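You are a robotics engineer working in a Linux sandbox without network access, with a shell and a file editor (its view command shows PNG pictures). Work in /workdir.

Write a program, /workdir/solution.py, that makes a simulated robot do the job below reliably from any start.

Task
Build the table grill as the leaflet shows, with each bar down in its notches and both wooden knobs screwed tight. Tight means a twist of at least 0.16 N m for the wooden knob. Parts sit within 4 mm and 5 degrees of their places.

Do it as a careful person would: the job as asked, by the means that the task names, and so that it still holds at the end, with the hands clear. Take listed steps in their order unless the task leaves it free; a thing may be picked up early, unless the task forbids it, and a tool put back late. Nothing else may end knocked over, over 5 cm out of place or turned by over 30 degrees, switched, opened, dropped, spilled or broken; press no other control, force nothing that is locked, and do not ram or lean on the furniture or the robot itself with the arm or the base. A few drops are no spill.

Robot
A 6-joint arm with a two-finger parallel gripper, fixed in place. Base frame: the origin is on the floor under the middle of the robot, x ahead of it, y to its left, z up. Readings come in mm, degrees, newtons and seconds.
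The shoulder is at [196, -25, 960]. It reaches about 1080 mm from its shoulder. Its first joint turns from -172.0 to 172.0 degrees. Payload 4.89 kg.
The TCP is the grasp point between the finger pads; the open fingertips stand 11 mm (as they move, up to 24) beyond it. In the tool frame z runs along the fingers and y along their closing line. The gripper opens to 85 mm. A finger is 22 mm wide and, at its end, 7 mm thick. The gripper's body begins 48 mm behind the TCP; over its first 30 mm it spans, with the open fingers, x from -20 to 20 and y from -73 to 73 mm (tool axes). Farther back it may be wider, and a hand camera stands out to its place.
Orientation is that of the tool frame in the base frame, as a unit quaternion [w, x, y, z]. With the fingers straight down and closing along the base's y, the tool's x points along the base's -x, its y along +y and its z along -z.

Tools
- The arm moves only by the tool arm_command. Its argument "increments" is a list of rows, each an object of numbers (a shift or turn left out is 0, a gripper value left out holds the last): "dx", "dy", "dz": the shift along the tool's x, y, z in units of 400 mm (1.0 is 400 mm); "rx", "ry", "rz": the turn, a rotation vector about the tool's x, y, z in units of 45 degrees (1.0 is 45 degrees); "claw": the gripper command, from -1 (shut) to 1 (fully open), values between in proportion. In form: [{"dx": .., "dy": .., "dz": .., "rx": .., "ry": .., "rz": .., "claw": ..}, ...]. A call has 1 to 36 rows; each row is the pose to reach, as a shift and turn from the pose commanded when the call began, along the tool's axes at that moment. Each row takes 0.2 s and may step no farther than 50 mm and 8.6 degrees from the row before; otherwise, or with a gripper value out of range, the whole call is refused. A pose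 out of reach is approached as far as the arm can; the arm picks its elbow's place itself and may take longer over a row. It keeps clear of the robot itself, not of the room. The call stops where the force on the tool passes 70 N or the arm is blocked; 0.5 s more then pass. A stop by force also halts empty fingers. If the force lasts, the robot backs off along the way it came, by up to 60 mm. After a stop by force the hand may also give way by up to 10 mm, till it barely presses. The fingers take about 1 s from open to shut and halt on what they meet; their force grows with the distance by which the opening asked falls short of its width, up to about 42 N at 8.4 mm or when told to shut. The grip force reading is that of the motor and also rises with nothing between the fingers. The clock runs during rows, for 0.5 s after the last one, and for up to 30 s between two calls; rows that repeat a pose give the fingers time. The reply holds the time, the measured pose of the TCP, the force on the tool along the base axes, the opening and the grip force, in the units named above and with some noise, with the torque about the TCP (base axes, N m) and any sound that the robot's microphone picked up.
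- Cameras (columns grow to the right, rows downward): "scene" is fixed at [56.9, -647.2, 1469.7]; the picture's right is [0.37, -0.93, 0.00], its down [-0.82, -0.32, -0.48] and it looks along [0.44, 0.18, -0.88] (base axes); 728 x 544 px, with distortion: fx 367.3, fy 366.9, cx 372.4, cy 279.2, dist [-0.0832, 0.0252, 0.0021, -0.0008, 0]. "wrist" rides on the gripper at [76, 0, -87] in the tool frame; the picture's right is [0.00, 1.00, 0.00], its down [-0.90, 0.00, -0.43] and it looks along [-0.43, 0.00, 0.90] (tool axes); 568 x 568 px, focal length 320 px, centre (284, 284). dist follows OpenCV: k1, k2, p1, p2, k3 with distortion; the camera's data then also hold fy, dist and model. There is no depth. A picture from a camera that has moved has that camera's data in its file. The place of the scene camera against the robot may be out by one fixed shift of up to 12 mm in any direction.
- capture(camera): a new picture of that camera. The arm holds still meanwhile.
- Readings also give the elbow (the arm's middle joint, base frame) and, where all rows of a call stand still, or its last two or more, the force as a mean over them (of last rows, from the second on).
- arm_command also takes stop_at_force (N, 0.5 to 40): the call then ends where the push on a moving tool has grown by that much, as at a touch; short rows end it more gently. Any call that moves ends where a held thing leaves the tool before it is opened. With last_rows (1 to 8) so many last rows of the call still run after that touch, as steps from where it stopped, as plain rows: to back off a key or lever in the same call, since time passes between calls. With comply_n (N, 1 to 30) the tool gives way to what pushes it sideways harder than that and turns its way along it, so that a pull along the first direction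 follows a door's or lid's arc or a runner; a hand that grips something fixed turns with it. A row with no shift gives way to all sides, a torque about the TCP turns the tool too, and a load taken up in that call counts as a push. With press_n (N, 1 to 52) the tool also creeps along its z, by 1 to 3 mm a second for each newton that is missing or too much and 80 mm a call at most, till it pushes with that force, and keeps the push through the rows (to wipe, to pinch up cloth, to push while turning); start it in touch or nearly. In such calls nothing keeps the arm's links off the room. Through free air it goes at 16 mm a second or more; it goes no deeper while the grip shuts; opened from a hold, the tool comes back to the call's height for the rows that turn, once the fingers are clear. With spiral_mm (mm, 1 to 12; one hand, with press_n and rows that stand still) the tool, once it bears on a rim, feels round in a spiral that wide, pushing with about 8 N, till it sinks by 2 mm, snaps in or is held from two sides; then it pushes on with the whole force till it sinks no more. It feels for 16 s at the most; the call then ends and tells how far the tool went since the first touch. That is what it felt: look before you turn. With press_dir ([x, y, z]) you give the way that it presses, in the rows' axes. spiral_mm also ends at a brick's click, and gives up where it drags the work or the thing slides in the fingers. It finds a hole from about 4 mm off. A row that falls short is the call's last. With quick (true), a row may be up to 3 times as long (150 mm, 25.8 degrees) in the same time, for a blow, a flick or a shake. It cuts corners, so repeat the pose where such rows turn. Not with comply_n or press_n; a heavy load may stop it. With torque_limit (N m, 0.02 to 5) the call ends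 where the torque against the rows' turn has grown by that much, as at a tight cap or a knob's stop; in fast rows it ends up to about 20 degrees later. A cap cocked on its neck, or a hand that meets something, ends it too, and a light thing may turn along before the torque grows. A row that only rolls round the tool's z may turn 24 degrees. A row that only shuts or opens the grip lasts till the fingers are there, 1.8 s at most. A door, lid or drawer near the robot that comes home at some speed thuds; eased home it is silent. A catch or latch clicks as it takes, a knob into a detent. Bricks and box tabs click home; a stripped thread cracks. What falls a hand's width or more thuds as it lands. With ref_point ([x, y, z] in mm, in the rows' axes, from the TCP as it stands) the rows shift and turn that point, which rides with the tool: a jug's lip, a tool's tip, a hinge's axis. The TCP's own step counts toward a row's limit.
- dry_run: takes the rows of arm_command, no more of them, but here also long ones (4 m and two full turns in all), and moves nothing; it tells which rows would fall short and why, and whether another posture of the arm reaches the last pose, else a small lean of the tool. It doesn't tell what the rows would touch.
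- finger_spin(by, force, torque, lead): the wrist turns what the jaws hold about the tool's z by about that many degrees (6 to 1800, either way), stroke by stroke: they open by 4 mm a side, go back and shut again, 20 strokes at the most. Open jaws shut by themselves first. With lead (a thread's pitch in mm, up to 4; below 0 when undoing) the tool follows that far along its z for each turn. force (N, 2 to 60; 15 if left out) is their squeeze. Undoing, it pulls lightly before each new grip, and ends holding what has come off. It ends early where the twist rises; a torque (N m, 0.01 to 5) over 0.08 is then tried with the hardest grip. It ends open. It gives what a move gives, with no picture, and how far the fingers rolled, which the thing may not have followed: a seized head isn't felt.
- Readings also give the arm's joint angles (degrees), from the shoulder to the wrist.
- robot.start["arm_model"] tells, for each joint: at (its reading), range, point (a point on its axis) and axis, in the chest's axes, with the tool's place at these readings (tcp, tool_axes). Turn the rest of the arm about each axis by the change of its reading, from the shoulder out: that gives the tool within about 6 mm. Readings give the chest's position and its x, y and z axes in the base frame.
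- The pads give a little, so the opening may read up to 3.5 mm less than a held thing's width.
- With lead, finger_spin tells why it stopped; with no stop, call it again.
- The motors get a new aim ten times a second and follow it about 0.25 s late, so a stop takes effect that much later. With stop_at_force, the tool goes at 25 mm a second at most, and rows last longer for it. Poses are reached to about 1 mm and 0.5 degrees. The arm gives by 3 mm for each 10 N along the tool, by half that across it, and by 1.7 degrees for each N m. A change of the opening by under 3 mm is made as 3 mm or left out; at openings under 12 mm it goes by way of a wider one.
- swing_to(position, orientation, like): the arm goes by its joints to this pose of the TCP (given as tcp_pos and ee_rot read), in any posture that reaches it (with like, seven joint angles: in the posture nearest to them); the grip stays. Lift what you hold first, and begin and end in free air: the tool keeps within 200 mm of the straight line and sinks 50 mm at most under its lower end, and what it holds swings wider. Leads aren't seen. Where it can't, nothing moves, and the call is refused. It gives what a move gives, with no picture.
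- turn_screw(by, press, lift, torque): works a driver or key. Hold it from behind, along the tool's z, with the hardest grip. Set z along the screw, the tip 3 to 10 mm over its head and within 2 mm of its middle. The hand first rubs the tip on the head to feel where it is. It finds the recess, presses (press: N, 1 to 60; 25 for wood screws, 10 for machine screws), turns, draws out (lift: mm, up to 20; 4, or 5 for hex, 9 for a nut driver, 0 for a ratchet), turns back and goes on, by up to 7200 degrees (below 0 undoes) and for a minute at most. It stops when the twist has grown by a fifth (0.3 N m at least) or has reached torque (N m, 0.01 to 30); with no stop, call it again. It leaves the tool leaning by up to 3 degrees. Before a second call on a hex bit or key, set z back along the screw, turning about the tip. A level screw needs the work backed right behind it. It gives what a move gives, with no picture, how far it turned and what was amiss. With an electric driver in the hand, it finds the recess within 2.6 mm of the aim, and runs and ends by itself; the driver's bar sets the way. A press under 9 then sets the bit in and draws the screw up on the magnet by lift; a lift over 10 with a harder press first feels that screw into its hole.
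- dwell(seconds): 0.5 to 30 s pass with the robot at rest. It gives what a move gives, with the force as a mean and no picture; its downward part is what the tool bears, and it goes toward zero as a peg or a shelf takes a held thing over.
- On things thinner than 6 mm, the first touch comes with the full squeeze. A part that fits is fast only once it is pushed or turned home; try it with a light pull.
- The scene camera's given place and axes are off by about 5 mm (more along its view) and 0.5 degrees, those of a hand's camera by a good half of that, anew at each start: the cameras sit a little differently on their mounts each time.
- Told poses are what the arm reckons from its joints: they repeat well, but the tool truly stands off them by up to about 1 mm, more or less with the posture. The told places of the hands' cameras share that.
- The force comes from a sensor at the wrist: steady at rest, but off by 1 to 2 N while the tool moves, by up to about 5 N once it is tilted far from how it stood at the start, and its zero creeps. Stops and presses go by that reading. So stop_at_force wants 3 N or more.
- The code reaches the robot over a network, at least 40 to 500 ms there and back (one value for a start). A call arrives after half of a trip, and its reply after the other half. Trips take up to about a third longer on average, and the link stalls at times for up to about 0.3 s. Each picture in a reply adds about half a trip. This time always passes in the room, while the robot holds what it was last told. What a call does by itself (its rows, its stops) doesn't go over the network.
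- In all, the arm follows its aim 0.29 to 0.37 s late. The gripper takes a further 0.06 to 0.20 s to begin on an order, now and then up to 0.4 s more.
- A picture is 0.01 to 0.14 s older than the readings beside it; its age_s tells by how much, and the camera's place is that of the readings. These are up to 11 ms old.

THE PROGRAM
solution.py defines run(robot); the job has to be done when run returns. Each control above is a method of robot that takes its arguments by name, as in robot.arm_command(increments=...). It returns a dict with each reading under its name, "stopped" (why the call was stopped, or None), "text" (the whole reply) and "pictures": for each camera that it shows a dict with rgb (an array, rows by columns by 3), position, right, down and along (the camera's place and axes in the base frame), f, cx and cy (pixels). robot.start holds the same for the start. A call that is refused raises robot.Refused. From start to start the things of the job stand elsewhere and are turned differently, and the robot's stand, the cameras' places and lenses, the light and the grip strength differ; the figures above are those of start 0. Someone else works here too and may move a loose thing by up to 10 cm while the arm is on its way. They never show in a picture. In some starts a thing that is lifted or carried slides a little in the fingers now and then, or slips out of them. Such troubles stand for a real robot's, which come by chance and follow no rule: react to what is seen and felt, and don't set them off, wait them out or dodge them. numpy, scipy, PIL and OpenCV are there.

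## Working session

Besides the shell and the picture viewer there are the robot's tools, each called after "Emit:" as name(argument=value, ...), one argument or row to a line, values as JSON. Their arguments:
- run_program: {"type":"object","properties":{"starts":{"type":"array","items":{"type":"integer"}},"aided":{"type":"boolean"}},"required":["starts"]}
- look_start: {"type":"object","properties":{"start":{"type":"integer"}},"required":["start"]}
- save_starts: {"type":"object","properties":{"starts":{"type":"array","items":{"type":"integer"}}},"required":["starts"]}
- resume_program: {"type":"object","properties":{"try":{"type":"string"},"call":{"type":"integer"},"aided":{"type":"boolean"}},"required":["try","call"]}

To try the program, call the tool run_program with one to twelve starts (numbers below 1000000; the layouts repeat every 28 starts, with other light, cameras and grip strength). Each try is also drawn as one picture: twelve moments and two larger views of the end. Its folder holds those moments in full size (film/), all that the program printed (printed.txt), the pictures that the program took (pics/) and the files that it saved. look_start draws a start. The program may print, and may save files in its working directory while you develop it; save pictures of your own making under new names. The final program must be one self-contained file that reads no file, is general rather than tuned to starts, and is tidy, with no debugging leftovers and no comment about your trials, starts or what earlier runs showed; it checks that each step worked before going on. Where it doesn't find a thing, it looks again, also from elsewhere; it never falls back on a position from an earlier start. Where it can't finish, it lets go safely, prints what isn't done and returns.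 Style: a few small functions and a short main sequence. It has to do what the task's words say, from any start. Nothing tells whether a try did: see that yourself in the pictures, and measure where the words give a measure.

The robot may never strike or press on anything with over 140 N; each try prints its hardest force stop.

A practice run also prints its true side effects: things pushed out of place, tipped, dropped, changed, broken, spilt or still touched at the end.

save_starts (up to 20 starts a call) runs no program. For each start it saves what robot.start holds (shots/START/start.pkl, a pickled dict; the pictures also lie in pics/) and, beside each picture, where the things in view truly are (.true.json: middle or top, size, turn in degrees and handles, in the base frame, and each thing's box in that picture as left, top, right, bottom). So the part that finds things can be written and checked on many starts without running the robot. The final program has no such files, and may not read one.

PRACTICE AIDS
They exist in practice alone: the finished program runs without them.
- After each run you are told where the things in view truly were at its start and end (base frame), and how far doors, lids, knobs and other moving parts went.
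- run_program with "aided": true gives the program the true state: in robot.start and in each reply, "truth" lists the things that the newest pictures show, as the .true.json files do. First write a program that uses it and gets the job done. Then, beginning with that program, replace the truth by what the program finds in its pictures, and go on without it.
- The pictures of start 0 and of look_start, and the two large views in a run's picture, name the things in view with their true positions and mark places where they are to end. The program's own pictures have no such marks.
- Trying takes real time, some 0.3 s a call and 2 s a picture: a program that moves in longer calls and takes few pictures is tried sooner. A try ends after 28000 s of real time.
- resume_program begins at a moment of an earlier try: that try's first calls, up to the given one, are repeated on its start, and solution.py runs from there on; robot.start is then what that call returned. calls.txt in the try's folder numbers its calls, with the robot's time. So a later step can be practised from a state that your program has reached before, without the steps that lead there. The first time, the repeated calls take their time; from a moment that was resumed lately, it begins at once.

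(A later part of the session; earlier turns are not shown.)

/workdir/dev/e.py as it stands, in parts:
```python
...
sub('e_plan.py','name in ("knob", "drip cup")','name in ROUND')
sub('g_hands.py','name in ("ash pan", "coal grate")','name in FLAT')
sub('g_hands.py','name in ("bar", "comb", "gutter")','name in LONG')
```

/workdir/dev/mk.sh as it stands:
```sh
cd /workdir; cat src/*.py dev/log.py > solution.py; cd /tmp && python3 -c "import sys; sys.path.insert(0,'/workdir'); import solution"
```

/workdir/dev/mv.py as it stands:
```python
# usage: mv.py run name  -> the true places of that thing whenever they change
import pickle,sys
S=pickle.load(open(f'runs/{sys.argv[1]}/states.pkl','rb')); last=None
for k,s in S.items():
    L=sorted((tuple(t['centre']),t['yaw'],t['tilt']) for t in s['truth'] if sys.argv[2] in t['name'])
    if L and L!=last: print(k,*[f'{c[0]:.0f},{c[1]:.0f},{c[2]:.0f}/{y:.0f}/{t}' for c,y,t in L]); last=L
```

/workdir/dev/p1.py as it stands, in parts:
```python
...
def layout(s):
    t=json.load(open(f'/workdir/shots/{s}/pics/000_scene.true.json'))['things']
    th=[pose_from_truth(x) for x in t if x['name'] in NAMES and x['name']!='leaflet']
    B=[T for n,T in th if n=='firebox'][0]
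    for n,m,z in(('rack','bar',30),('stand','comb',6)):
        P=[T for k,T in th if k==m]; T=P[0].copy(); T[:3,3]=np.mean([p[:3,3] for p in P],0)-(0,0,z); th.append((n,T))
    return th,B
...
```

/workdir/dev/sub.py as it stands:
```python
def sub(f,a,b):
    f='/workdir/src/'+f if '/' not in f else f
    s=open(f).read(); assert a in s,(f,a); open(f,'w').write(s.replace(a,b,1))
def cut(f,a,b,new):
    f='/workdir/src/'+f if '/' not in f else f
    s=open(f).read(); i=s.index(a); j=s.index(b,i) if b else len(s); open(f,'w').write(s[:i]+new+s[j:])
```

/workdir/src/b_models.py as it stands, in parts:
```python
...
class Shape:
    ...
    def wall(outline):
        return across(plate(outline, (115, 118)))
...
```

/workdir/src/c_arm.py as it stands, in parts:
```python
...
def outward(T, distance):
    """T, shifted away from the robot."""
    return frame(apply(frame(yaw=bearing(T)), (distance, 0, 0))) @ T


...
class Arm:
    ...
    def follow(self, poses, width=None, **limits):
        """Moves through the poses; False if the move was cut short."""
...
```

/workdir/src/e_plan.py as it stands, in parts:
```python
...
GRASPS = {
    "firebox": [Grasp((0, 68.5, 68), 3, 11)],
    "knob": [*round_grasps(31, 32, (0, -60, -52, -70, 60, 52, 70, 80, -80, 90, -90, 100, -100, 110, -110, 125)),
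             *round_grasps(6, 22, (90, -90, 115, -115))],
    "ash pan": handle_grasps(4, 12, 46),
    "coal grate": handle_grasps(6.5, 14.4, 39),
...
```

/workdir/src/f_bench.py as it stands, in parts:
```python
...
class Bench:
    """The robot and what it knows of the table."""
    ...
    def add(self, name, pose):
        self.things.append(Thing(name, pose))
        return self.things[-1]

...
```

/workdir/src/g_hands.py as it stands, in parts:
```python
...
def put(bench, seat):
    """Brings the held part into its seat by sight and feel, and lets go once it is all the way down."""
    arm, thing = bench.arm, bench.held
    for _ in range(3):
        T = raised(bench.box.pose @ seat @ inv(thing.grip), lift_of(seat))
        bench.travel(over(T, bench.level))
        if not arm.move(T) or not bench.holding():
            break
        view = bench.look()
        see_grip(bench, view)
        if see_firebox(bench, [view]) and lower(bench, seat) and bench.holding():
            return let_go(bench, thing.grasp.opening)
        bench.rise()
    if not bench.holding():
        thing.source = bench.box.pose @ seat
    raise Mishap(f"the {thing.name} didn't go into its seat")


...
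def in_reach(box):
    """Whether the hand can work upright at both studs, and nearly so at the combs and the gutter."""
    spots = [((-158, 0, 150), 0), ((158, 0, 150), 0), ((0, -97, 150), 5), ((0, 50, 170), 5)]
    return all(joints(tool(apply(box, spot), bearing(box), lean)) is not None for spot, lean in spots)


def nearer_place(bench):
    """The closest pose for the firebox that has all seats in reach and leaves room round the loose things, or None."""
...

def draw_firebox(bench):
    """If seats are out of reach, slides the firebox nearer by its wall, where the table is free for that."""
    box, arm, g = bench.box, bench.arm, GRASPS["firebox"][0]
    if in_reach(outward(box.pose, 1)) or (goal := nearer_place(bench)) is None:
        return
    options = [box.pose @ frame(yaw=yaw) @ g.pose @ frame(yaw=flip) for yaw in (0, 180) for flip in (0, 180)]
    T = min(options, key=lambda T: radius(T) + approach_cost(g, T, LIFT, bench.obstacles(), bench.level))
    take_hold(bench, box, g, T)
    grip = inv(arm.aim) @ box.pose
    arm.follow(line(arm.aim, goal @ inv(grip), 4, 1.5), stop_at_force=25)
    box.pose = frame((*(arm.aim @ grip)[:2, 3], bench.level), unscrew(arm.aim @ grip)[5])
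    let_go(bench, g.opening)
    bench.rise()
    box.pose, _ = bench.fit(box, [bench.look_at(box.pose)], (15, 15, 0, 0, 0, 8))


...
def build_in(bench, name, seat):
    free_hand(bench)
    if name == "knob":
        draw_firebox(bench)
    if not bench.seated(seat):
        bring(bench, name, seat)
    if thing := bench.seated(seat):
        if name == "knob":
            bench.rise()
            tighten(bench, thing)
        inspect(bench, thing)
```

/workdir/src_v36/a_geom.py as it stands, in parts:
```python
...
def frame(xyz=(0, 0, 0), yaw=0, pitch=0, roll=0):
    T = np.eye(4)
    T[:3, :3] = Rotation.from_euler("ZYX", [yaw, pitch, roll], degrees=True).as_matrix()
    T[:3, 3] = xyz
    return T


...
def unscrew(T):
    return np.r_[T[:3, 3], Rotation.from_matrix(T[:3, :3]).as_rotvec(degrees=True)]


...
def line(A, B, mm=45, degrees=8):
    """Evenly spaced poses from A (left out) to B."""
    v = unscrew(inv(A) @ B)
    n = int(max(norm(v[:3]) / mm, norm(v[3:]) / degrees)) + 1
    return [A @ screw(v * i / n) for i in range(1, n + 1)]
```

```bash
cd /workdir && export OMP_NUM_THREADS=1 OPENBLAS_NUM_THREADS=1 && sed -n '3,16p' runs/042_start52/log.txt | cut -c1-170; sed -n '/^25[5-9]/,/^266/p' runs/042_start51/log.txt | cut -c1-330; sed -n '/^ *11[0-7] /p' runs/042_start55/log.txt | cut -c1-150; sed -n '/^1[67][0-9] /p' runs/042_start53/log.txt | cut -c1-150;  python3 dev/mv.py 042_start53 gutter | head -4; python3 dev/mv.py 042_start51 gutter | head -3; python3 dev/mv.py 042_start42 knob | head -6
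```

```text
 28   49 build_in knob 
 32   86   fit firebox 1 4 0.78 [-0.2 -0.6  0.1  0.   0.  -0.1]  true[ 1.6  1.2 -0. ] tilt0
 33   90     arm_co stop_a=5 [849.2 154.7 842.1] F [ 0.2 -0.3  0.2] Mz 0.01 w 13.6 
 34   92     arm_co [850.4 154.8 842.6] F [ 2.1 -1.9 -0.1] Mz 0.01 w 2.8 
 35   94     arm_co stop_a=25 [841.7 149.1 842.6] F [ 2.  -0.7 -0.3] Mz -0.54 w 4.0 
 36   96     arm_co [841.5 149.1 842.2] F [-1.  -0.6  0.2] Mz 0.0 w 14.0 
 40  102   fit firebox 1 15 0.78 [-0.4 -1.9  0.  -0.   0.  -3.4]  true[1.2 0.9 0.1] tilt0
 42  106   fit knob 1 10 0.65 [ 0.3  0.1 -0.   0.  -0.   0.8]  true[1.1 0.3 0.1] tilt90
 42  106   fit knob 1 12 0.64 [ 0.1 -0.2 -0.  -0.   0.   0. ]  true[1.2 0.7 0.1] tilt90
 42  106 sight knob True true[1.1 0.3 0.1] tilt90 cpu0
 42  106   grasp 12 w32 lean 20 slant -0 q6 118
 42  106 take knob  
 45  115   fit knob 1 4 0.78 [ 0.1 -0.1  0.  -0.   0.  -0.5]  true[1.  0.4 0.1] tilt90
 45  115   fit knob 2 4 0.74 [ 0.1 -0.1 -0.  -0.   0.  -0.4]  true[1.  0.4 0.1] tilt90
255  930 put 
258  935   in hand true [0.1 1.  5.5] 3
258  935   fit bar 1 0.5 0.67 [ 0.3 -0.   0.5  0.3 -0.7  0.2] hand true[ 1.1  0.9 -3.5] tilt6
258  935   fit bar 1 0.4197124320371409 0.79 [-0.   0.1 -1.3  0.  -2.9  0.1] hand true[0.1 0.8 0.6] tilt6
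258  935   fit firebox 1 4 0.93 [-0.5 -0.2 -0.  -0.   0.  -0.1]  true[ 0.8  1.5 -1.1] tilt0
259  940     arm_co stop_a=4 [975.5 258.2 892.5] F [ 0.8  0.  -1.9] Mz 0.01 w 23.9 
259  940   let go at z 101.6
260  942     arm_co [974.  257.8 892.6] F [ 0.9  0.2 -1. ] Mz -0.01 w 31.9 
261  943     arm_co [972.7 257.2 920.7] F [ 0.4  0.1 -1.4] Mz 0.0 w 31.9  out of reach, approached as far as the arm can: row 4 (row 4: joint 3 at its end (1 is at the shoulder); short by 10.0 mm and 0.0 degrees)
262  943 inspect bar
265  947   fit firebox 2 4 0.76 [ 0.3 -0.1 -0.1 -0.  -0.   0.1]  true[ 0.5  1.6 -1. ] tilt0
265  947   fit bar 2 0.7 0.77 [-0.8  0.5 -0.6 -0.   0.2 -0.2]  true[ 0.9  1.7 -0.9] tilt3
265  947   fit bar 2 5 0.78 [-1.   0.6 -0.8  0.1  0.1 -0.2]  true[ 1.1  1.6 -0.7] tilt3
265  947 build_in bar 
268  952   fit bar 1 10 0.72 [-0.   0.1  0.  -0.   0.   0.1]  true[ 0.3  1.5 -1.4] tilt0
268  952   fit bar 1 12 0.74 [ 0.   0.1  0.  -0.   0.  -0. ]  true[-0.1  1.5 -1.4] tilt0
268  952   fit bar 1 12 0.73 [ 0.1  0.1  0.  -0.   0.   0. ]  true[ 0.6  1.6 -1.4] tilt0
268  952   fit bar 1 12 0.70 [-0.1 -0.3  0.  -0.   0.  -0.1]  true[ 0.3  1.7 -1.4] tilt0
268  952   fit rack 1 12 0.49 [-0.2 -0.4 -0.  -0.  -0.  -0. ]  
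268  952 sight bar True true[ 0.3  1.5 -1.4] tilt0 cpu0
271  958   fit bar 1 4 0.78 [-0.2  0.5 -0.1 -0.  -0.  -0.1]  true[ 0.5  1.  -1.4] tilt0
271  958   fit bar 2 4 0.74 [-0.1  0.2  0.1 -0.   0.   0.1]  true[ 0.4  1.4 -1.5] tilt0
272  962     arm_co stop_a=5 [ 879.3 -143.6  822.9] F [ 0.4 -0.4 -0.4] Mz 0.02 w 30.4 
273  964     arm_co [ 879.3 -143.6  823.1] F [ 0.2 -0.7 -0.5] Mz -0.02 w 23.9 
274  967   let go at z 32.4
275  968     arm_co [ 878.7 -106.2  825.6] F [ 0.5 -0.5 -1. ] Mz 0.03 w 30.4 
276  970 hop True cpu1
276  970 build_in bar 
279  974   fit bar 1 10 0.71 [ 0.1  0.8  0.  -0.   0.  -0. ]  true[-0.2  1.3 -1.4] tilt0
279  974   fit bar 1 12 0.74 [ 0.2  0.   0.  -0.   0.   0. ]  true[-0.2  1.5 -1.4] tilt0
279  974   fit bar 1 12 0.70 [ 0.2  0.   0.  -0.   0.  -0. ]  true[ 0.4  1.6 -1.4] tilt0
279  974   fit rack 1 12 0.59 [ 0.4  0.6 -0.   0.  -0.   0. ]  
279  974 sight bar True true[-0.2  1.3 -1.4] tilt0 cpu0
279  974   grasp 0 w24.4 lean 0 slant 0 q6 -17
279  974 take bar  
282  980   fit bar 1 4 0.79 [-0.4  0.2 -0.1 -0.  -0.  -0.1]  true[ 0.2  1.1 -1.4] tilt0
282  980   fit bar 2 4 0.76 [-0.3  0.1  0.1 -0.   0.   0. ]  true[ 0.1  1.2 -1.5] tilt0
283  984     arm_co stop_a=5 [ 878.3 -105.8  813. ] F [ 0.4 -0.4 -0.5] Mz 0.01 w 31.9 
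284  986     arm_co [ 878.2 -105.8  813. ] F [ 0.4  0.1 -0.8] Mz 0.02 w 23.5 
285  988 put 
288  992   in hand true [-0.6  1.4  1.2] 0
288  992   fit bar 1 0.5 0.82 [0.3 0.1 0.1 0.  0.1 0. ] hand true[ 1.   1.3 -1. ] tilt3
288  992   fit bar 1 0.39302293111690173 0.84 [ 0.5  0.1 -2.5  0.1 -0.1  0. ] hand true[ 1.1  1.4 -0.6] tilt3
288  992   fit firebox 1 4 0.71 [-0.  -0.1 -0.  -0.   0.  -0. ]  true[ 0.5  1.7 -1. ] tilt0
289  996     arm_co stop_a=4 [902.9 215.5 884.8] F [ 0.5 -0.3 -1.5] Mz 0.03 w 23.5 
289  996   let go at z 101.8
290  998     arm_co [902.8 215.4 884.9] F [ 0.6 -0.3 -0.4] Mz 0.03 w 33.2 
292  999 inspect bar
295 1003   fit firebox 2 4 0.70 [ 0.3  0.   0.1 -0.  -0.   0.1]  true[ 0.2  1.7 -1.1] tilt0
295 1003   fit bar 2 0.7 0.76 [-0.7  0.6 -0.6  0.   0.1 -0.2]  true[ 0.6  1.7 -1. ] tilt3
295 1003   fit bar 2 5 0.77 [-0.8  0.9 -1.   0.4  0.2 -0.1]  true[ 0.6  1.4 -0.5] tilt3
295 1003   fit bar 2 0.7 0.76 [-0.1  0.6 -0.6  0.1  0.1 -0.1]  true[ 0.3  1.6 -1. ] tilt3
295 1003   fit bar 2 5 0.76 [-0.1  0.9 -1.   1.1 -0.  -0.2]  true[ 0.3  1.3 -0.6] tilt3
295 1003 build_in bar 
298 1009   fit bar 1 10 0.71 [-0.1 -0.  -0.  -0.   0.  -0. ]  true[-0.1  1.5 -1.4] tilt0
298 1009   fit bar 1 12 0.70 [ 0.  -0.1  0.  -0.   0.  -0.1]  true[-0.   1.6 -1.4] tilt0
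298 1009   fit bar 1 12 0.74 [-0.1  0.1  0.  -0.   0.  -0. ]  true[ 0.5  1.5 -1.4] tilt0
298 1009   fit bar 1 12 0.73 [-0.   0.2  0.  -0.  -0.  -0. ]  true[ 0.4  1.5 -1.4] tilt0
298 1009   fit rack 1 12 0.59 [-0.3 -0.2 -0.  -0.  -0.  -0. ]  
298 1009 sight bar True true[-0.1  1.5 -1.4] tilt0 cpu0
301 1014   fit bar 1 4 0.77 [-0.3  0.2 -0.1 -0.   0.  -0. ]  true[ 0.1  1.3 -1.3] tilt0
301 1014   fit bar 2 4 0.74 [-0.2  0.1  0.  -0.   0.  -0. ]  true[ 0.1  1.4 -1.5] tilt0
302 1019     arm_co stop_a=5 [ 879.2 -181.9  822.8] F [ 0.5 -0.5 -0.8] Mz 0.03 w 30.0 
303 1020     arm_co [ 879.2 -181.8  823. ] F [ 0.   0.5 -0.3] Mz 0.01 w 23.9 
304 1023   let go at z 32.2
305 1025     arm_co [ 879.1 -144.4  825.3] F [ 0.4 -0.6 -1.1] Mz 0.03 w 30.4 
306 1026 hop True cpu1
306 1026 build_in bar 
309 1030   fit bar 1 10 0.71 [ 0.2 -0.  -0.  -0.   0.  -0. ]  true[ 0.1  1.7 -1.4] tilt0
309 1030   fit bar 1 12 0.74 [-0.1 -0.2  0.  -0.   0.   0. ]  true[ 0.6  1.7 -1.4] tilt0
309 1030   fit bar 1 12 0.70 [ 0.2 -0.3  0.  -0.   0.   0. ]  true[ 0.2  1.8 -1.4] tilt0
309 1030   fit rack 1 12 0.53 [ 0.1 -0.5 -0.  -0.  -0.   0. ]  
309 1030 sight bar True true[ 0.1  1.7 -1.4] tilt0 cpu0
309 1030   grasp 0 w24.4 lean 0 slant 0 q6 -20
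309 1030 take bar  
312 1036   fit bar 1 4 0.78 [-0.2  0.5 -0.1 -0.  -0.  -0.1]  true[ 0.4  1.2 -1.4] tilt0
312 1036   fit bar 2 4 0.73 [-0.1  0.2  0.1 -0.   0.   0. ]  true[ 0.3  1.5 -1.5] tilt0
313 1040     arm_co stop_a=5 [ 878.9 -144.7  813.3] F [ 0.5 -0.1 -0.7] Mz 0.02 w 32.8 
314 1042     arm_co [ 878.9 -144.4  813.5] F [ 0.4  0.9 -0.4] Mz 0.02 w 23.5 
315 1044 put 
318 1048   in hand true [-0.2  1.4  1.4] 0
318 1048   fit bar 1 0.5 0.82 [0.4 0.1 0.  0.  0.1 0.1] hand true[ 0.5  1.3 -0.8] tilt3
318 1048   fit bar 1 0.4478415855230354 0.83 [ 0.3 -0.  -3.6 -0.   0.5 -0. ] hand true[ 0.4  1.4 -1.4] tilt3
318 1048   fit firebox 1 4 0.67 [-0.2 -0.1 -0.  -0.  -0.  -0. ]  true[ 0.4  1.7 -1.1] tilt0
319 1053     arm_co stop_a=4 [905.3 177.2 885.9] F [ 0.6 -0.2 -1.9] Mz 0.02 w 23.5 
319 1053   let go at z 102.3
320 1054     arm_co [905.3 177.3 886. ] F [ 0.4 -0.3 -0.9] Mz 0.02 w 33.2 
322 1056 inspect bar
325 1060   fit firebox 2 4 0.69 [-0.  0. -0. -0. -0.  0.]  true[ 0.4  1.7 -1. ] tilt0
325 1060   fit bar 2 0.7 0.80 [-0.8  0.4 -0.2 -0.   0.2 -0.1]  true[ 0.9  1.9 -1.3] tilt3
325 1060   fit bar 2 5 0.81 [-1.   0.8 -0.9  0.6  0.1 -0.1]  true[ 1.   1.5 -0.5] tilt3
325 1060   fit bar 2 0.7 0.83 [ 0.1  0.6 -0.3  0.2  0.3 -0.1]  true[ 0.8  1.6 -1.2] tilt3
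325 1060   fit bar 2 5 0.80 [ 0.2  1.  -0.6  3.4  0.7  0.1]  true[ 0.7  1.  -0.9] tilt3
325 1060   fit bar 2 0.7 0.76 [-0.   0.5 -0.2  0.2  0.1 -0.2]  true[ 0.5  1.8 -1.3] tilt3
325 1060   fit bar 2 5 0.78 [-0.1  0.8 -0.7  1.6  0.1 -0.1]  true[ 0.5  1.3 -0.8] tilt3
325 1060 build_in bar 
328 1066   fit bar 1 10 0.76 [-0.  -0.6 -0.  -0.   0.   0. ]  true[ 0.6  2.3 -1.4] tilt0
328 1066   fit bar 1 12 0.71 [ 0.  -0.7  0.  -0.   0.   0. ]  true[-0.1  2.3 -1.4] tilt0
328 1066   fit bar 1 12 0.73 [-0.1 -0.5  0.  -0.   0.   0. ]  true[ 0.3  2.3 -1.4] tilt0
328 1066   fit rack 1 12 0.57 [-0.2  0.2 -0.   0.  -0.  -0. ]  
328 1066 sight bar True true[ 0.6  2.3 -1.4] tilt0 cpu0
331 1072   fit bar 1 4 0.77 [-0.2  0.7 -0.1 -0.   0.  -0. ]  true[ 0.8  1.6 -1.3] tilt0
331 1072   fit bar 2 4 0.73 [-0.1  0.3  0.2 -0.   0.   0.1]  true[ 0.7  2.  -1.7] tilt0
332 1076     arm_co stop_a=5 [ 879.6 -219.8  823.5] F [ 0.2 -0.8 -0.8] Mz 0.03 w 30.9 
333 1077     arm_co [ 879.6 -220.   823.6] F [ 0.4 -1.2 -0.4] Mz 0.01 w 23.9 
334 1080   let go at z 31.7
335 1082     arm_co [ 879.3 -182.1  825.1] F [ 0.5 -0.7 -0.5] Mz 0.03 w 30.4 
336 1084 hop True cpu1
336 1084 build_in bar 
339 1088   fit bar 1 10 0.73 [ 0.3  0.1 -0.  -0.   0.  -0.1]  true[ 0.8  1.8 -1.4] tilt0
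339 1088   fit bar 1 12 0.70 [ 0.   0.3  0.   0.  -0.  -0. ]  true[-0.1  2.  -1.4] tilt0
339 1088   fit bar 1 12 0.72 [ 0.1  0.3  0.  -0.  -0.  -0. ]  true[ 0.2  2.  -1.4] tilt0
339 1088   fit rack 1 12 0.60 [ 0.1 -0.1  0.  -0.  -0.   0. ]  
339 1088 sight bar True true[ 0.8  1.8 -1.4] tilt0 cpu0
339 1088   grasp 0 w24.4 lean 0 slant 0 q6 -22
339 1088 take bar  
342 1093   fit bar 1 4 0.79 [-0.1  0.2 -0.1 -0.  -0.  -0. ]  true[ 0.9  1.7 -1.4] tilt0
342 1093   fit bar 2 4 0.76 [-0.1  0.1  0.  -0.   0.  -0. ]  true[ 0.9  1.8 -1.5] tilt0
343 1097     arm_co stop_a=5 [ 879.1 -182.8  813.3] F [ 0.2 -0.5 -0.6] Mz 0.02 w 32.3 
344 1099     arm_co [ 879.1 -182.5  813.4] F [ 0.5  0.8 -0.4] Mz 0.02 w 23.9 
345 1101 put 
348 1106   in hand true [-0.4  1.3  4.2] 0
348 1106   fit bar 1 0.5 0.76 [ 0.5 -0.   0.8  0.  -0.4 -0. ] hand true[ 0.8  1.4 -2.9] tilt3
348 1106   fit bar 1 0.4172558167055553 0.82 [ 0.5 -0.  -0.6  0.2  0.4  0. ] hand true[ 0.8  1.4 -1.3] tilt3
348 1106   fit firebox 1 4 0.66 [-0.2  0.3  0.1 -0.  -0.   0. ]  true[ 0.6  1.4 -1.1] tilt0
349 1110     arm_co stop_a=4 [908.4 139.8 888.2] F [ 0.7 -0.4 -1.2] Mz 0.02 w 23.9 
349 1110   let go at z 102.2
350 1111     arm_co [908.3 139.8 888.2] F [ 0.9 -0.1 -0.6] Mz 0.01 w 33.2 
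352 1113 inspect bar
355 1117   fit firebox 2 4 0.67 [ 0.3 -0.1 -0.  -0.  -0.   0. ]  true[ 0.3  1.4 -1. ] tilt0
355 1117   fit bar 2 0.7 0.77 [-0.6  0.2 -0.5  0.   0.3  0. ]  true[ 0.6  1.8 -1. ] tilt3
355 1117   fit bar 2 5 0.80 [-0.8  0.8 -1.2  0.4  0.3 -0. ]  true[ 0.7  1.3 -0.3] tilt3
355 1117   fit bar 2 0.7 0.79 [ 0.1  0.4 -0.2  0.2  0.1 -0.1]  true[ 0.7  1.5 -1.3] tilt3
355 1117   fit bar 2 5 0.80 [ 0.1  1.  -1.3  3.1  0.1  0. ]  true[ 0.6  0.7 -0.2] tilt3
355 1117   fit bar 2 0.7 0.75 [ 0.6  0.5 -0.1 -0.1  0.4 -0.2]  true[ 0.6  1.3 -1.4] tilt3
355 1117   fit bar 2 5 0.73 [ 0.9  0.4 -0.1 -0.9  0.7 -0.2]  true[ 0.3  1.4 -1.4] tilt3
355 1117   fit bar 2 0.7 0.76 [-0.1  0.3 -0.2  0.2 -0.  -0.1]  true[ 0.4  1.7 -1.3] tilt3
355 1117   fit bar 2 5 0.79 [-0.1  0.8 -1.   1.1  0.1 -0.1]  true[ 0.4  1.1 -0.5] tilt3
355 1117 build_in bar 
358 1124   fit bar 1 10 0.72 [-0.3 -0.5 -0.  -0.   0.   0. ]  true[ 0.5  1.4 -1.4] tilt0
358 1124   fit bar 1 12 0.72 [-0.2 -0.3  0.  -0.   0.   0. ]  true[ 0.1  1.4 -1.4] tilt0
358 1124   fit rack 1 12 0.59 [-0.3 -0.3  0.  -0.  -0.  -0. ]  
358 1124 sight bar True true[ 0.5  1.4 -1.4] tilt0 cpu0
361 1129   fit bar 1 4 0.76 [-0.1  0.6 -0.1 -0.  -0.  -0. ]  true[ 0.6  0.9 -1.4] tilt0
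361 1129   fit bar 2 4 0.72 [-0.   0.2  0.2 -0.   0.   0.1]  true[ 0.5  1.2 -1.6] tilt0
362 1134     arm_co stop_a=5 [ 880.  -258.9  823.6] F [ 0.8 -0.6 -0.5] Mz 0.03 w 30.9 
363 1135     arm_co [ 880.  -258.8  823.6] F [ 0.5 -0.2 -0.3] Mz 0.03 w 23.9 
364 1138   let go at z 31.8
365 1140     arm_co [ 879.3 -221.   825.3] F [ 0.4 -0.6 -0.4] Mz 0.02 w 30.4 
366 1142 hop True cpu1
366 1142 build_in bar 
369 1146   fit bar 1 10 0.71 [ 0.  -0.5 -0.  -0.   0.  -0.1]  true[-0.1  1.8 -1.4] tilt0
369 1146   fit bar 1 12 0.73 [ 0.2 -0.5 -0.   0.   0.  -0. ]  true[-0.1  1.8 -1.4] tilt0
369 1146   fit rack 1 12 0.57 [ 0.3 -0.1  0.   0.  -0.   0. ]  
369 1146 sight bar True true[-0.1  1.8 -1.4] tilt0 cpu0
369 1146   grasp 0 w24.4 lean 0 slant 0 q6 -25
369 1146 take bar  
372 1151   fit bar 1 4 0.76 [-0.4  0.3 -0.1 -0.  -0.  -0. ]  true[ 0.3  1.5 -1.4] tilt0
372 1151   fit bar 2 4 0.74 [-0.3  0.2  0.1 -0.   0.   0. ]  true[ 0.2  1.7 -1.6] tilt0
373 1155     arm_co stop_a=5 [ 878.8 -222.1  812.8] F [ 0.2 -1.  -0.7] Mz 0.02 w 32.8 
374 1157     arm_co [ 878.8 -221.9  812.9] F [ 0.2  0.2 -0.8] Mz 0.06 w 23.5 
375 1159 put 
378 1163   in hand true [-0.9  1.4  0.7] 0
378 1163   fit bar 1 0.5 0.80 [ 0.2 -0.  -0.  -0.   0.2  0. ] hand true[ 1.   1.6 -0.7] tilt3
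378 1163   fit bar 1 0.4292778667743266 0.82 [ 0.5  0.2 -2.2  0.1 -0.2  0. ] hand true[1.3 1.4 0.1] tilt3
378 1163   fit firebox 1 4 0.72 [-0.4 -0.3  0.  -0.  -0.   0. ]  true[ 0.7  1.7 -1.1] tilt0
379 1168     arm_co stop_a=4 [910.8 100.5 885.4] F [ 0.6 -0.3 -1.3] Mz 0.02 w 23.5 
379 1168   let go at z 102.5
380 1169     arm_co [910.8 100.5 885.5] F [ 0.6  0.  -0.4] Mz 0.02 w 33.2 
382 1171 inspect bar
385 1175   fit firebox 2 4 0.69 [ 0.1  0.2  0.1 -0.   0.  -0. ]  true[ 0.6  1.6 -1.2] tilt0
385 1175   fit bar 2 0.7 0.74 [-0.7  0.5 -0.9 -0.1  0.6  0.1]  true[ 0.9  1.6 -0.8] tilt3
385 1175   fit bar 2 5 0.73 [-0.4  1.2 -1.7  0.7  0.  -0.2]  true[0.6 0.9 0.1] tilt3
385 1175   fit bar 2 0.7 0.79 [ 0.2  0.4 -0.6  0.3  0.1 -0.1]  true[ 0.9  1.6 -1.1] tilt3
385 1175   fit bar 2 5 0.75 [ 0.5  0.8 -1.1  1.5  0.1 -0.1]  true[ 0.5  1.1 -0.5] tilt3
385 1175   fit bar 2 0.7 0.77 [ 0.4  0.3 -0.2 -0.   0.  -0.1]  true[ 1.   1.6 -1.5] tilt3
385 1175   fit bar 2 5 0.77 [ 0.6  0.4 -0.3 -0.   0.1 -0.1]  true[ 0.9  1.6 -1.3] tilt3
385 1175   fit bar 2 0.7 0.79 [ 0.1  0.5 -0.8  0.4  0.  -0.2]  true[ 0.5  1.6 -0.9] tilt3
385 1175   fit bar 2 5 0.78 [ 0.2  0.8 -1.2  1.   0.1 -0.1]  true[ 0.4  1.2 -0.5] tilt3
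385 1175   fit bar 2 0.7 0.78 [ 0.4  0.4  0.1 -0.2  0.3 -0.2]  true[ 0.5  1.5 -1.8] tilt3
385 1175   fit bar 2 5 0.77 [ 0.5  0.1  0.1 -2.5  0.3 -0.3]  true[ 0.4  1.9 -1.7] tilt3
385 1175 build_in bar 
388 1182   fit bar 1 10 0.73 [-0.1 -0.7 -0.  -0.   0.   0. ]  true[ 1.   1.5 -1.4] tilt0
388 1182   fit rack 1 12 0.63 [-0.3 -1.1  0.  -0.  -0.   0. ]  
388 1182 sight bar True true[ 1.   1.5 -1.4] tilt0 cpu0
388 1182   grasp 0 w24.4 lean 0 slant -0 q6 -29
388 1182 take bar  
391 1187   fit bar 1 4 0.79 [-0.3  0.4 -0.1 -0.  -0.  -0. ]  true[ 1.2  1.1 -1.4] tilt0
391 1187   fit bar 2 4 0.77 [-0.2  0.2  0.2 -0.   0.   0. ]  true[ 1.1  1.3 -1.7] tilt0
392 1192     arm_co stop_a=5 [ 880.4 -297.7  813.4] F [ 0.3 -1.1 -0.4] Mz 0.03 w 32.3 
393 1193     arm_co [ 880.4 -297.7  813.5] F [ 0.  -0.8 -0.4] Mz 0.06 w 23.9 
394 1196 put 
397 1200   in hand true [0.  1.2 1.5] 0
397 1200   fit bar 1 0.5 0.80 [ 0.3 -0.  -0.1  0.   0.2 -0. ] hand true[ 0.7  1.3 -1.2] tilt3
397 1200   fit bar 1 0.4361167851771969 0.83 [ 0.6  0.2 -2.2  0.1 -0.2  0. ] hand true[ 0.9  1.1 -0.3] tilt3
397 1200   fit firebox 1 4 0.72 [-0.1  0.1  0.  -0.  -0.   0. ]  true[ 0.7  1.5 -1.2] tilt0
398 1204     arm_co stop_a=4 [913.6  63.6 885.6] F [ 0.3 -0.5 -1.7] Mz 0.03 w 23.9 
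398 1204   let go at z 102.0
399 1206     arm_co [913.5  63.6 885.7] F [ 0.3 -0.4 -1. ] Mz 0.02 w 33.2 
401 1208 inspect bar
404 1212   fit firebox 2 4 0.72 [ 0.3 -0.1  0.   0.  -0.  -0.1]  true[ 0.4  1.6 -1.2] tilt0
404 1212   fit bar 2 0.7 0.73 [-0.6  0.4 -0.3 -0.1  0.6  0.1]  true[ 0.7  1.8 -1.4] tilt3
404 1212   fit bar 2 5 0.75 [-0.7  0.9 -0.9  0.1  0.6  0.2]  true[ 0.7  1.3 -0.8] tilt3
404 1212   fit bar 2 0.7 0.74 [ 0.   0.5 -0.5 -0.  -0.1 -0.1]  true[ 0.2  1.3 -1.2] tilt3
404 1212   fit bar 2 5 0.75 [ 0.1  0.4 -0.8 -0.3  0.1 -0.1]  true[ 0.2  1.3 -0.9] tilt3
404 1212   fit bar 2 0.7 0.82 [ 0.1  0.8 -1.   0.4  0.1 -0.1]  true[ 0.8  1.2 -0.6] tilt3
404 1212   fit bar 2 5 0.80 [ 0.2  1.1 -1.3  1.2  0.3  0. ]  true[ 0.7  0.9 -0.4] tilt3
404 1212   fit bar 2 0.7 0.80 [ 0.5  0.6 -0.8  0.1  0.  -0. ]  true[ 0.8  1.4 -0.9] tilt3
404 1212   fit bar 2 5 0.80 [ 0.6  0.8 -1.1  0.7  0.1 -0. ]  true[ 0.7  1.1 -0.6] tilt3
404 1212   fit bar 2 0.7 0.72 [ 0.1  0.7 -0.7  0.3  0.5 -0. ]  true[ 0.4  1.3 -1. ] tilt3
404 1212   fit bar 2 5 0.73 [ 0.3  1.2 -1.4  0.9  0.2 -0.1]  true[ 0.2  0.9 -0.2] tilt3
404 1212   fit bar 2 0.7 0.76 [ 0.4  0.5 -0.6 -0.1 -0.  -0. ]  true[ 0.4  1.4 -1.1] tilt3
404 1212   fit bar 2 5 0.75 [ 0.5  0.5 -0.8 -0.6  0.  -0.1]  true[ 0.3  1.4 -0.9] tilt3
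405 1215 END cpu 137
110  601 inspect knob
113  605   fit firebox 2 4 0.73 [-0.1  0.2  0.1  0.   0.  -0. ]  true[-1.3  1.1 -1. ] tilt0
113  605   fit knob 2 0.7 0.59 [ 0.2 -0.4  0.1  0.   0.1  0. ]  true[-0.9  1.3 -0.4] tilt0
113  605   fit knob 2 5 0.59 [ 0.3 -0.5 -0.1  0.   0.3  0.6]  true[-1.   1.4 -0.3] tilt0
113  605   fit knob 2 0.7 0.00 [ 0. -0.  0. -0. -0. -0.]  true[-1.3  1.8 -0.4] tilt0
113  605   fit knob 2 5 0.00 [ 0. -0.  0. -0. -0. -0.]  true[-1.3  1.8 -0.4] tilt0
117  615   fit knob 4 0.7 0.65 [-0.   0.1  0.6  0.  -0.1 -0. ]  true[-1.3  1.7 -1. ] tilt0
117  615   fit knob 4 5 0.66 [-0.1 -0.1  1.3  0.1 -0.2 -0.2]  true[-1.2  1.9 -1.6] tilt0
117  615 build_in ash pan 
162  702   fit gutter 1 10 0.72 [ 0.4 -0.2 -0.  -0.  -0.  -0. ]  true[-2.3 -0.2 -1.8] tilt0
162  702 sight gutter True true[-2.3 -0.2 -1.8] tilt0 cpu0
162  702   grasp 0 w22 lean 0 slant -0 q6 81
162  702 take gutter  
165  719   fit gutter 1 4 0.86 [-0.3 -0.  -0.1 -0.   0.  -0.1]  true[-2.  -0.2 -1.7] tilt0
165  719   fit gutter 2 4 0.81 [-0.1  0.2  0.2 -0.  -0.  -0.1]  true[-2.2 -0.4 -2. ] tilt0
166  724     arm_co stop_a=5 [ 600.5 -123.1  779. ] F [ 0.3 -0.4  1.4] Mz 0.04 w 29.5 
167  726     arm_co [ 600.6 -123.1  779.1] F [ 0.1 -0.8  1.5] Mz 0.06 w 22.0 
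168  728     arm_co [ 601.  -123.4  876.1] F [-0.4 -0.9  0.8] Mz 0.01 w 0.0 row 6: the held thing left th
168  728 !! MISHAP take the hand was stopped, or lost its load, as it rose
168  728 build_in gutter 
175  744 tumbled true[-1.4,0.4,-2.6],tilt0/1 cpu16
175  744 sight gutter True true[-1.4  0.4 -2.6] tilt0 cpu16
175  744   grasp 0 w22 lean 0 slant 0 q6 81
175  744 take gutter  
179  781   fit gutter 1 4 0.00 [-0.   0.3 -0.   0.   0.   0.1]  true[ 46.6 -19.9  -2.6] tilt0
179  781 !! MISHAP take the gutter has moved
179  781 build_in gutter 
2 598,-124,759/-108/0
171 600,-124,759/-108/0
179 648,-144,759/-108/0
197 692,208,877/93/0
2 749,-294,759/-89/0
174 700,-310,759/-90/0
190 809,153,878/-86/1
2 705,-182,766/69/90 711,-288,766/166/90
52 711,-288,766/166/90 876,347,890/145/0
56 711,-288,766/166/90 876,348,846/145/0
70 711,-288,766/166/90 876,348,839/152/0
80 703,-223,766/-113/90 876,348,839/152/0
97 876,348,839/152/0 931,36,892/137/2
```

```bash
cd /workdir && export OMP_NUM_THREADS=1 OPENBLAS_NUM_THREADS=1 && python3 - <<'E'
import sys; sys.path.insert(0,'dev')
from sub import *
sub('g_hands.py','''spots = [((-158, 0, 150), 0), ((158, 0, 150), 0),''','''spots = [((-158, 0, 160), 0), ((158, 0, 160), 0),''')
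cut('g_hands.py','''def draw_firebox(bench):''','''    options = [box.pose @ frame(yaw=yaw)''','''def draw_firebox(bench, goal):
    """Slides the firebox by its wall."""
    box, arm, g = bench.box, bench.arm, GRASPS["firebox"][0]
''')
sub('g_hands.py','''    if name == "knob":
        draw_firebox(bench)
''','''    for _ in range(3):
        if name == "knob" and not in_reach(outward(bench.box.pose, 1)) and (goal := nearer_place(bench)) is not None:
            draw_firebox(bench, goal)
''')
E
cat > dev/k3.py <<'E'
from p1 import *
for s in range(28):
    th,B=layout(s); b=Bench.__new__(Bench); b.things=[]; b.held=None; b.level=750
    for n,T in th: b.add(n,T)
    b.box=next(t for t in b.things if t.name=='firebox')
    if not in_reach(outward(B,1)):
        g=nearer_place(b); print(s,None if g is None else (round(norm((g-B)[:2,3])),round(unscrew(inv(B)@g)[5])),end='; ')
E
python3 dev/k3.py
```

```text
7 (21, 4); 8 (0, 8); 14 (12, 0); 16 (48, 4); 17 (0, 8); 18 (60, 16); 22 (0, 20); 23 (9, 4); 24 (12, 8); 26 (24, -8); 
```

```bash
cd /workdir && export OMP_NUM_THREADS=1 OPENBLAS_NUM_THREADS=1 && python3 - <<'E'
import sys; sys.path.insert(0,'dev')
from sub import *
sub('g_hands.py','''    """Slides the firebox by its wall."""''','''    """Slides the firebox by its wall. The wall gives in the jaws, so the hand turns a little farther."""''')
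sub('g_hands.py','''    grip = inv(arm.aim) @ box.pose
    arm.follow(line(arm.aim, goal @ inv(grip), 4, 1.5), stop_at_force=25)
''','''    grip, give = inv(arm.aim) @ box.pose, np.clip(unscrew(inv(box.pose) @ goal)[5], -3, 3)
    arm.follow(line(arm.aim, goal @ inv(grip) @ frame(yaw=-give), 4, 1.5), stop_at_force=25)
''')
E
sh dev/mk.sh; sed -n '/^def draw_firebox/,/^def inspect/p' src/g_hands.py
```

```text
def draw_firebox(bench, goal):
    """Slides the firebox by its wall. The wall gives in the jaws, so the hand turns a little farther."""
    box, arm, g = bench.box, bench.arm, GRASPS["firebox"][0]
    options = [box.pose @ frame(yaw=yaw) @ g.pose @ frame(yaw=flip) for yaw in (0, 180) for flip in (0, 180)]
    T = min(options, key=lambda T: radius(T) + approach_cost(g, T, LIFT, bench.obstacles(), bench.level))
    take_hold(bench, box, g, T)
    grip, give = inv(arm.aim) @ box.pose, np.clip(unscrew(inv(box.pose) @ goal)[5], -3, 3)
    arm.follow(line(arm.aim, goal @ inv(grip) @ frame(yaw=-give), 4, 1.5), stop_at_force=25)
    box.pose = frame((*(arm.aim @ grip)[:2, 3], bench.level), unscrew(arm.aim @ grip)[5])
    let_go(bench, g.opening)
    bench.rise()
    box.pose, _ = bench.fit(box, [bench.look_at(box.pose)], (15, 15, 0, 0, 0, 8))


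def inspect(bench, thing):
```

Emit:
run_program(
  starts=[80,44,46,50,54,35],
  aided=true,
)

```text
start 80: the program ran to its end; ended at 1169 s after 410 calls; force stops 0; side effects: none; picture: runs/043_start80/film.png
truly, at the start (base frame, mm): grill firebox middle [895.0, 152.0, 793.0], turned -93.0 degrees; ash pan middle [753.0, 531.0, 759.0], turned -115.0 degrees; coal grate middle [988.0, 511.0, 760.0], turned -110.0 degrees; notched comb middle [712.0, 252.0, 781.0], turned -95.0 degrees; notched comb middle [750.0, 248.0, 781.0], turned -95.0 degrees; grill bar middle [900.0, -92.0, 791.0], turned -80.0 degrees; grill bar middle [907.0, -130.0, 791.0], turned -80.0 degrees; grill bar middle [913.0, -167.0, 791.0], turned -80.0 degrees; grill bar middle [920.0, -205.0, 791.0], turned -80.0 degrees; grill bar middle [927.0, -242.0, 791.0], turned -80.0 degrees; grill bar middle [934.0, -279.0, 791.0], turned -80.0 degrees; drip cup middle [762.0, -78.0, 765.0], turned -98.0 degrees; fat gutter middle [693.0, -106.0, 759.0], turned -88.0 degrees; wooden knob middle [754.0, -268.0, 766.0], turned 25.0 degrees; wooden knob middle [737.0, -331.0, 766.0], turned 84.0 degrees
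truly, at the end (base frame, mm): grill firebox middle [885.0, 145.0, 793.0], turned -85.0 degrees; ash pan middle [909.0, 148.0, 791.0], turned -85.0 degrees; coal grate middle [910.0, 147.0, 813.0], turned 95.0 degrees; notched comb middle [960.0, 152.0, 839.0], turned 95.0 degrees; notched comb middle [860.0, 143.0, 834.0], turned 95.0 degrees; grill bar middle [902.0, 242.0, 853.0], turned -85.0 degrees; grill bar middle [904.0, 204.0, 853.0], turned -85.0 degrees; grill bar middle [907.0, 166.0, 853.0], turned -85.0 degrees; grill bar middle [910.0, 129.0, 853.0], turned -85.0 degrees; grill bar middle [915.0, 91.0, 853.0], turned -85.0 degrees; grill bar middle [917.0, 53.0, 853.0], turned -85.0 degrees; drip cup middle [814.0, 138.0, 793.0], turned -83.0 degrees; fat gutter middle [812.0, 139.0, 827.0], turned -85.0 degrees; wooden knob middle [896.0, 304.0, 839.0], turned -81.0 degrees; wooden knob middle [923.0, -11.0, 839.0], turned 158.0 degrees; comb stand middle [733.0, 250.0, 758.0], turned -95.0 degrees
The grill is built.

start 44: the program ran to its end; ended at 1484 s after 450 calls; force stops 0; side effects: none; picture: runs/043_start44/film.png
truly, at the start (base frame, mm): grill firebox middle [930.0, 167.0, 793.0], turned -85.0 degrees; ash pan middle [741.0, 457.0, 759.0], turned -90.0 degrees; coal grate middle [960.0, 488.0, 760.0], turned 25.0 degrees; notched comb middle [735.0, 158.0, 781.0], turned -76.0 degrees; notched comb middle [771.0, 167.0, 781.0], turned -76.0 degrees; grill bar middle [908.0, -82.0, 791.0], turned -92.0 degrees; grill bar middle [907.0, -120.0, 791.0], turned -92.0 degrees; grill bar middle [906.0, -158.0, 791.0], turned -92.0 degrees; grill bar middle [905.0, -196.0, 791.0], turned -92.0 degrees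; grill bar middle [904.0, -234.0, 791.0], turned -92.0 degrees; grill bar middle [903.0, -272.0, 791.0], turned -92.0 degrees; drip cup middle [675.0, -125.0, 765.0], turned -34.0 degrees; fat gutter middle [1003.0, -403.0, 759.0], turned -3.0 degrees; wooden knob middle [709.0, -55.0, 766.0], turned -152.0 degrees; wooden knob middle [713.0, -241.0, 766.0], turned -135.0 degrees
truly, at the end (base frame, mm): grill firebox middle [885.0, 156.0, 793.0], turned -75.0 degrees; ash pan middle [909.0, 162.0, 791.0], turned -75.0 degrees; coal grate middle [909.0, 162.0, 813.0], turned 105.0 degrees; notched comb middle [957.0, 176.0, 839.0], turned -75.0 degrees; notched comb middle [861.0, 149.0, 834.0], turned -75.0 degrees; grill bar middle [883.0, 254.0, 853.0], turned -75.0 degrees; grill bar middle [893.0, 217.0, 853.0], turned -75.0 degrees; grill bar middle [903.0, 181.0, 853.0], turned -75.0 degrees; grill bar middle [913.0, 144.0, 853.0], turned -75.0 degrees; grill bar middle [923.0, 107.0, 853.0], turned -75.0 degrees; grill bar middle [933.0, 71.0, 853.0], turned -75.0 degrees; drip cup middle [816.0, 137.0, 793.0], turned 7.0 degrees; fat gutter middle [816.0, 136.0, 827.0], turned -75.0 degrees; wooden knob middle [867.0, 314.0, 839.0], turned -27.0 degrees; wooden knob middle [950.0, 10.0, 839.0], turned 178.0 degrees; comb stand middle [756.0, 163.0, 758.0], turned -76.0 degrees
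Setback: the hand was stopped, or lost its load, as it rose
The grill is built.

start 46: the program ran to its end; ended at 1278 s after 393 calls; force stops 0; side effects: none; picture: runs/043_start46/film.png
truly, at the start (base frame, mm): grill firebox middle [946.0, 160.0, 793.0], turned -101.0 degrees; ash pan middle [726.0, 498.0, 759.0], turned -85.0 degrees; coal grate middle [955.0, 520.0, 760.0], turned 123.0 degrees; notched comb middle [697.0, 145.0, 781.0], turned -106.0 degrees; notched comb middle [733.0, 135.0, 781.0], turned -106.0 degrees; grill bar middle [918.0, -74.0, 791.0], turned -90.0 degrees; grill bar middle [918.0, -112.0, 791.0], turned -90.0 degrees; grill bar middle [918.0, -150.0, 791.0], turned -90.0 degrees; grill bar middle [918.0, -188.0, 791.0], turned -90.0 degrees; grill bar middle [918.0, -226.0, 791.0], turned -90.0 degrees; grill bar middle [918.0, -264.0, 791.0], turned -90.0 degrees; drip cup middle [766.0, -53.0, 765.0], turned -84.0 degrees; fat gutter middle [677.0, -126.0, 759.0], turned -87.0 degrees; wooden knob middle [771.0, -125.0, 766.0], turned -54.0 degrees; wooden knob middle [765.0, -234.0, 766.0], turned 87.0 degrees; comb stand middle [715.0, 140.0, 758.0], turned -106.0 degrees
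truly, at the end (base frame, mm): grill firebox middle [884.0, 144.0, 793.0], turned -82.0 degrees; ash pan middle [908.0, 148.0, 791.0], turned -82.0 degrees; coal grate middle [907.0, 149.0, 813.0], turned 98.0 degrees; notched comb middle [957.0, 154.0, 839.0], turned 98.0 degrees; notched comb middle [858.0, 141.0, 834.0], turned 98.0 degrees; grill bar middle [894.0, 242.0, 853.0], turned -83.0 degrees; grill bar middle [900.0, 204.0, 853.0], turned -83.0 degrees; grill bar middle [905.0, 166.0, 853.0], turned -83.0 degrees; grill bar middle [910.0, 129.0, 853.0], turned -83.0 degrees; grill bar middle [915.0, 91.0, 853.0], turned -83.0 degrees; grill bar middle [921.0, 54.0, 853.0], turned -83.0 degrees; drip cup middle [812.0, 134.0, 793.0], turned -57.0 degrees; fat gutter middle [811.0, 134.0, 827.0], turned -82.0 degrees; wooden knob middle [886.0, 304.0, 839.0], turned -75.0 degrees; wooden knob middle [930.0, -9.0, 839.0], turned 158.0 degrees; comb stand middle [715.0, 140.0, 758.0], turned -106.0 degrees
The grill is built.

start 50: the program ran to its end; ended at 1271 s after 422 calls; force stops 0; side effects: none; picture: runs/043_start50/film.png
truly, at the start (base frame, mm): grill firebox middle [854.0, 249.0, 793.0], turned -99.0 degrees; ash pan middle [649.0, 634.0, 759.0], turned 98.0 degrees; coal grate middle [910.0, 633.0, 760.0], turned 165.0 degrees; notched comb middle [604.0, 239.0, 781.0], turned -102.0 degrees; notched comb middle [641.0, 231.0, 781.0], turned -102.0 degrees; grill bar middle [806.0, 9.0, 791.0], turned -85.0 degrees; grill bar middle [809.0, -29.0, 791.0], turned -85.0 degrees; grill bar middle [813.0, -67.0, 791.0], turned -85.0 degrees; grill bar middle [816.0, -105.0, 791.0], turned -85.0 degrees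; grill bar middle [819.0, -143.0, 791.0], turned -85.0 degrees; grill bar middle [822.0, -181.0, 791.0], turned -85.0 degrees; drip cup middle [659.0, 29.0, 765.0], turned -18.0 degrees; fat gutter middle [592.0, -94.0, 759.0], turned -92.0 degrees; wooden knob middle [645.0, -49.0, 772.0], turned -88.0 degrees; wooden knob middle [874.0, -307.0, 766.0], turned 8.0 degrees
truly, at the end (base frame, mm): grill firebox middle [858.0, 230.0, 793.0], turned -81.0 degrees; ash pan middle [881.0, 234.0, 791.0], turned 99.0 degrees; coal grate middle [883.0, 234.0, 813.0], turned -82.0 degrees; notched comb middle [931.0, 242.0, 839.0], turned 99.0 degrees; notched comb middle [832.0, 226.0, 834.0], turned 98.0 degrees; grill bar middle [866.0, 328.0, 853.0], turned -81.0 degrees; grill bar middle [872.0, 290.0, 853.0], turned -81.0 degrees; grill bar middle [878.0, 253.0, 853.0], turned -81.0 degrees; grill bar middle [884.0, 215.0, 853.0], turned -81.0 degrees; grill bar middle [890.0, 178.0, 853.0], turned -81.0 degrees; grill bar middle [896.0, 140.0, 853.0], turned -81.0 degrees; drip cup middle [786.0, 220.0, 793.0], turned -2.0 degrees; fat gutter middle [786.0, 219.0, 827.0], turned -81.0 degrees; wooden knob middle [906.0, 78.0, 839.0], turned -70.0 degrees; wooden knob middle [858.0, 390.0, 839.0], turned -77.0 degrees; comb stand middle [623.0, 234.0, 758.0], turned -102.0 degrees
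The grill is built.

start 54: the program ran to its end; ended at 1319 s after 442 calls; force stops 0; side effects: none; picture: runs/043_start54/film.png
truly, at the start (base frame, mm): grill firebox middle [912.0, 174.0, 793.0], turned 91.0 degrees; ash pan middle [676.0, 412.0, 759.0], turned 76.0 degrees; coal grate middle [913.0, 549.0, 760.0], turned 145.0 degrees; notched comb middle [653.0, 115.0, 781.0], turned -74.0 degrees; notched comb middle [689.0, 125.0, 781.0], turned -74.0 degrees; grill bar middle [839.0, -100.0, 791.0], turned -79.0 degrees; grill bar middle [846.0, -138.0, 791.0], turned -79.0 degrees; grill bar middle [854.0, -175.0, 791.0], turned -79.0 degrees; grill bar middle [861.0, -212.0, 791.0], turned -79.0 degrees; grill bar middle [868.0, -250.0, 791.0], turned -79.0 degrees; grill bar middle [875.0, -287.0, 791.0], turned -79.0 degrees; drip cup middle [696.0, -140.0, 765.0], turned 106.0 degrees; fat gutter middle [615.0, -208.0, 759.0], turned -90.0 degrees; wooden knob middle [769.0, 18.0, 766.0], turned -81.0 degrees; wooden knob middle [690.0, -261.0, 766.0], turned 21.0 degrees; bar rack middle [857.0, -194.0, 775.0], turned -79.0 degrees
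truly, at the end (base frame, mm): grill firebox middle [882.0, 176.0, 793.0], turned 106.0 degrees; ash pan middle [859.0, 170.0, 791.0], turned 106.0 degrees; coal grate middle [857.0, 171.0, 813.0], turned 106.0 degrees; notched comb middle [810.0, 156.0, 839.0], turned -74.0 degrees; notched comb middle [907.0, 183.0, 834.0], turned -74.0 degrees; grill bar middle [884.0, 78.0, 853.0], turned 106.0 degrees; grill bar middle [875.0, 115.0, 853.0], turned -74.0 degrees; grill bar middle [865.0, 152.0, 853.0], turned -74.0 degrees; grill bar middle [854.0, 188.0, 853.0], turned -74.0 degrees; grill bar middle [844.0, 225.0, 853.0], turned -74.0 degrees; grill bar middle [833.0, 261.0, 853.0], turned -74.0 degrees; fat gutter middle [951.0, 195.0, 827.0], turned -74.0 degrees; wooden knob middle [902.0, 18.0, 839.0], turned -107.0 degrees; wooden knob middle [815.0, 322.0, 839.0], turned -75.0 degrees; comb stand middle [671.0, 120.0, 758.0], turned -74.0 degrees; leaflet middle [1160.0, 186.0, 883.0], turned -91.0 degrees
Setback: the firebox has moved
Setback: the hand was stopped, or lost its load, as it rose
The grill is built.

start 35: the program ran to its end; ended at 1359 s after 434 calls; force stops 0; side effects: none; picture: runs/043_start35/film.png
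truly, at the start (base frame, mm): grill firebox middle [908.0, 142.0, 793.0], turned -90.0 degrees; ash pan middle [724.0, 468.0, 759.0], turned -89.0 degrees; coal grate middle [936.0, 461.0, 760.0], turned -90.0 degrees; notched comb middle [723.0, 153.0, 781.0], turned -90.0 degrees; notched comb middle [761.0, 154.0, 781.0], turned -90.0 degrees; grill bar middle [945.0, -85.0, 791.0], turned -90.0 degrees; grill bar middle [945.0, -123.0, 791.0], turned -90.0 degrees; grill bar middle [945.0, -161.0, 791.0], turned -90.0 degrees; grill bar middle [945.0, -199.0, 791.0], turned -90.0 degrees; grill bar middle [945.0, -237.0, 791.0], turned -90.0 degrees; grill bar middle [945.0, -275.0, 791.0], turned -90.0 degrees; drip cup middle [775.0, -81.0, 765.0], turned -85.0 degrees; fat gutter middle [693.0, -170.0, 759.0], turned -90.0 degrees; wooden knob middle [772.0, -235.0, 766.0], turned -2.0 degrees; wooden knob middle [699.0, -13.0, 766.0], turned -67.0 degrees; comb stand middle [742.0, 153.0, 758.0], turned -90.0 degrees
truly, at the end (base frame, mm): grill firebox middle [888.0, 133.0, 793.0], turned -83.0 degrees; ash pan middle [913.0, 136.0, 791.0], turned 97.0 degrees; coal grate middle [913.0, 137.0, 813.0], turned -83.0 degrees; notched comb middle [963.0, 142.0, 839.0], turned 97.0 degrees; notched comb middle [864.0, 130.0, 834.0], turned -83.0 degrees; grill bar middle [902.0, 230.0, 853.0], turned -83.0 degrees; grill bar middle [907.0, 192.0, 853.0], turned -83.0 degrees; grill bar middle [911.0, 155.0, 853.0], turned -83.0 degrees; grill bar middle [915.0, 117.0, 853.0], turned -83.0 degrees; grill bar middle [918.0, 79.0, 853.0], turned -83.0 degrees; grill bar middle [924.0, 41.0, 853.0], turned -83.0 degrees; drip cup middle [817.0, 125.0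, 793.0], turned -60.0 degrees; fat gutter middle [817.0, 125.0, 827.0], turned -83.0 degrees; wooden knob middle [932.0, -21.0, 839.0], turned -91.0 degrees; wooden knob middle [894.0, 293.0, 839.0], turned -87.0 degrees; comb stand middle [743.0, 153.0, 758.0], turned -89.0 degrees
Setback: the hand was stopped, or lost its load, as it rose
Setback: the ash pan has moved
The grill is built.
```

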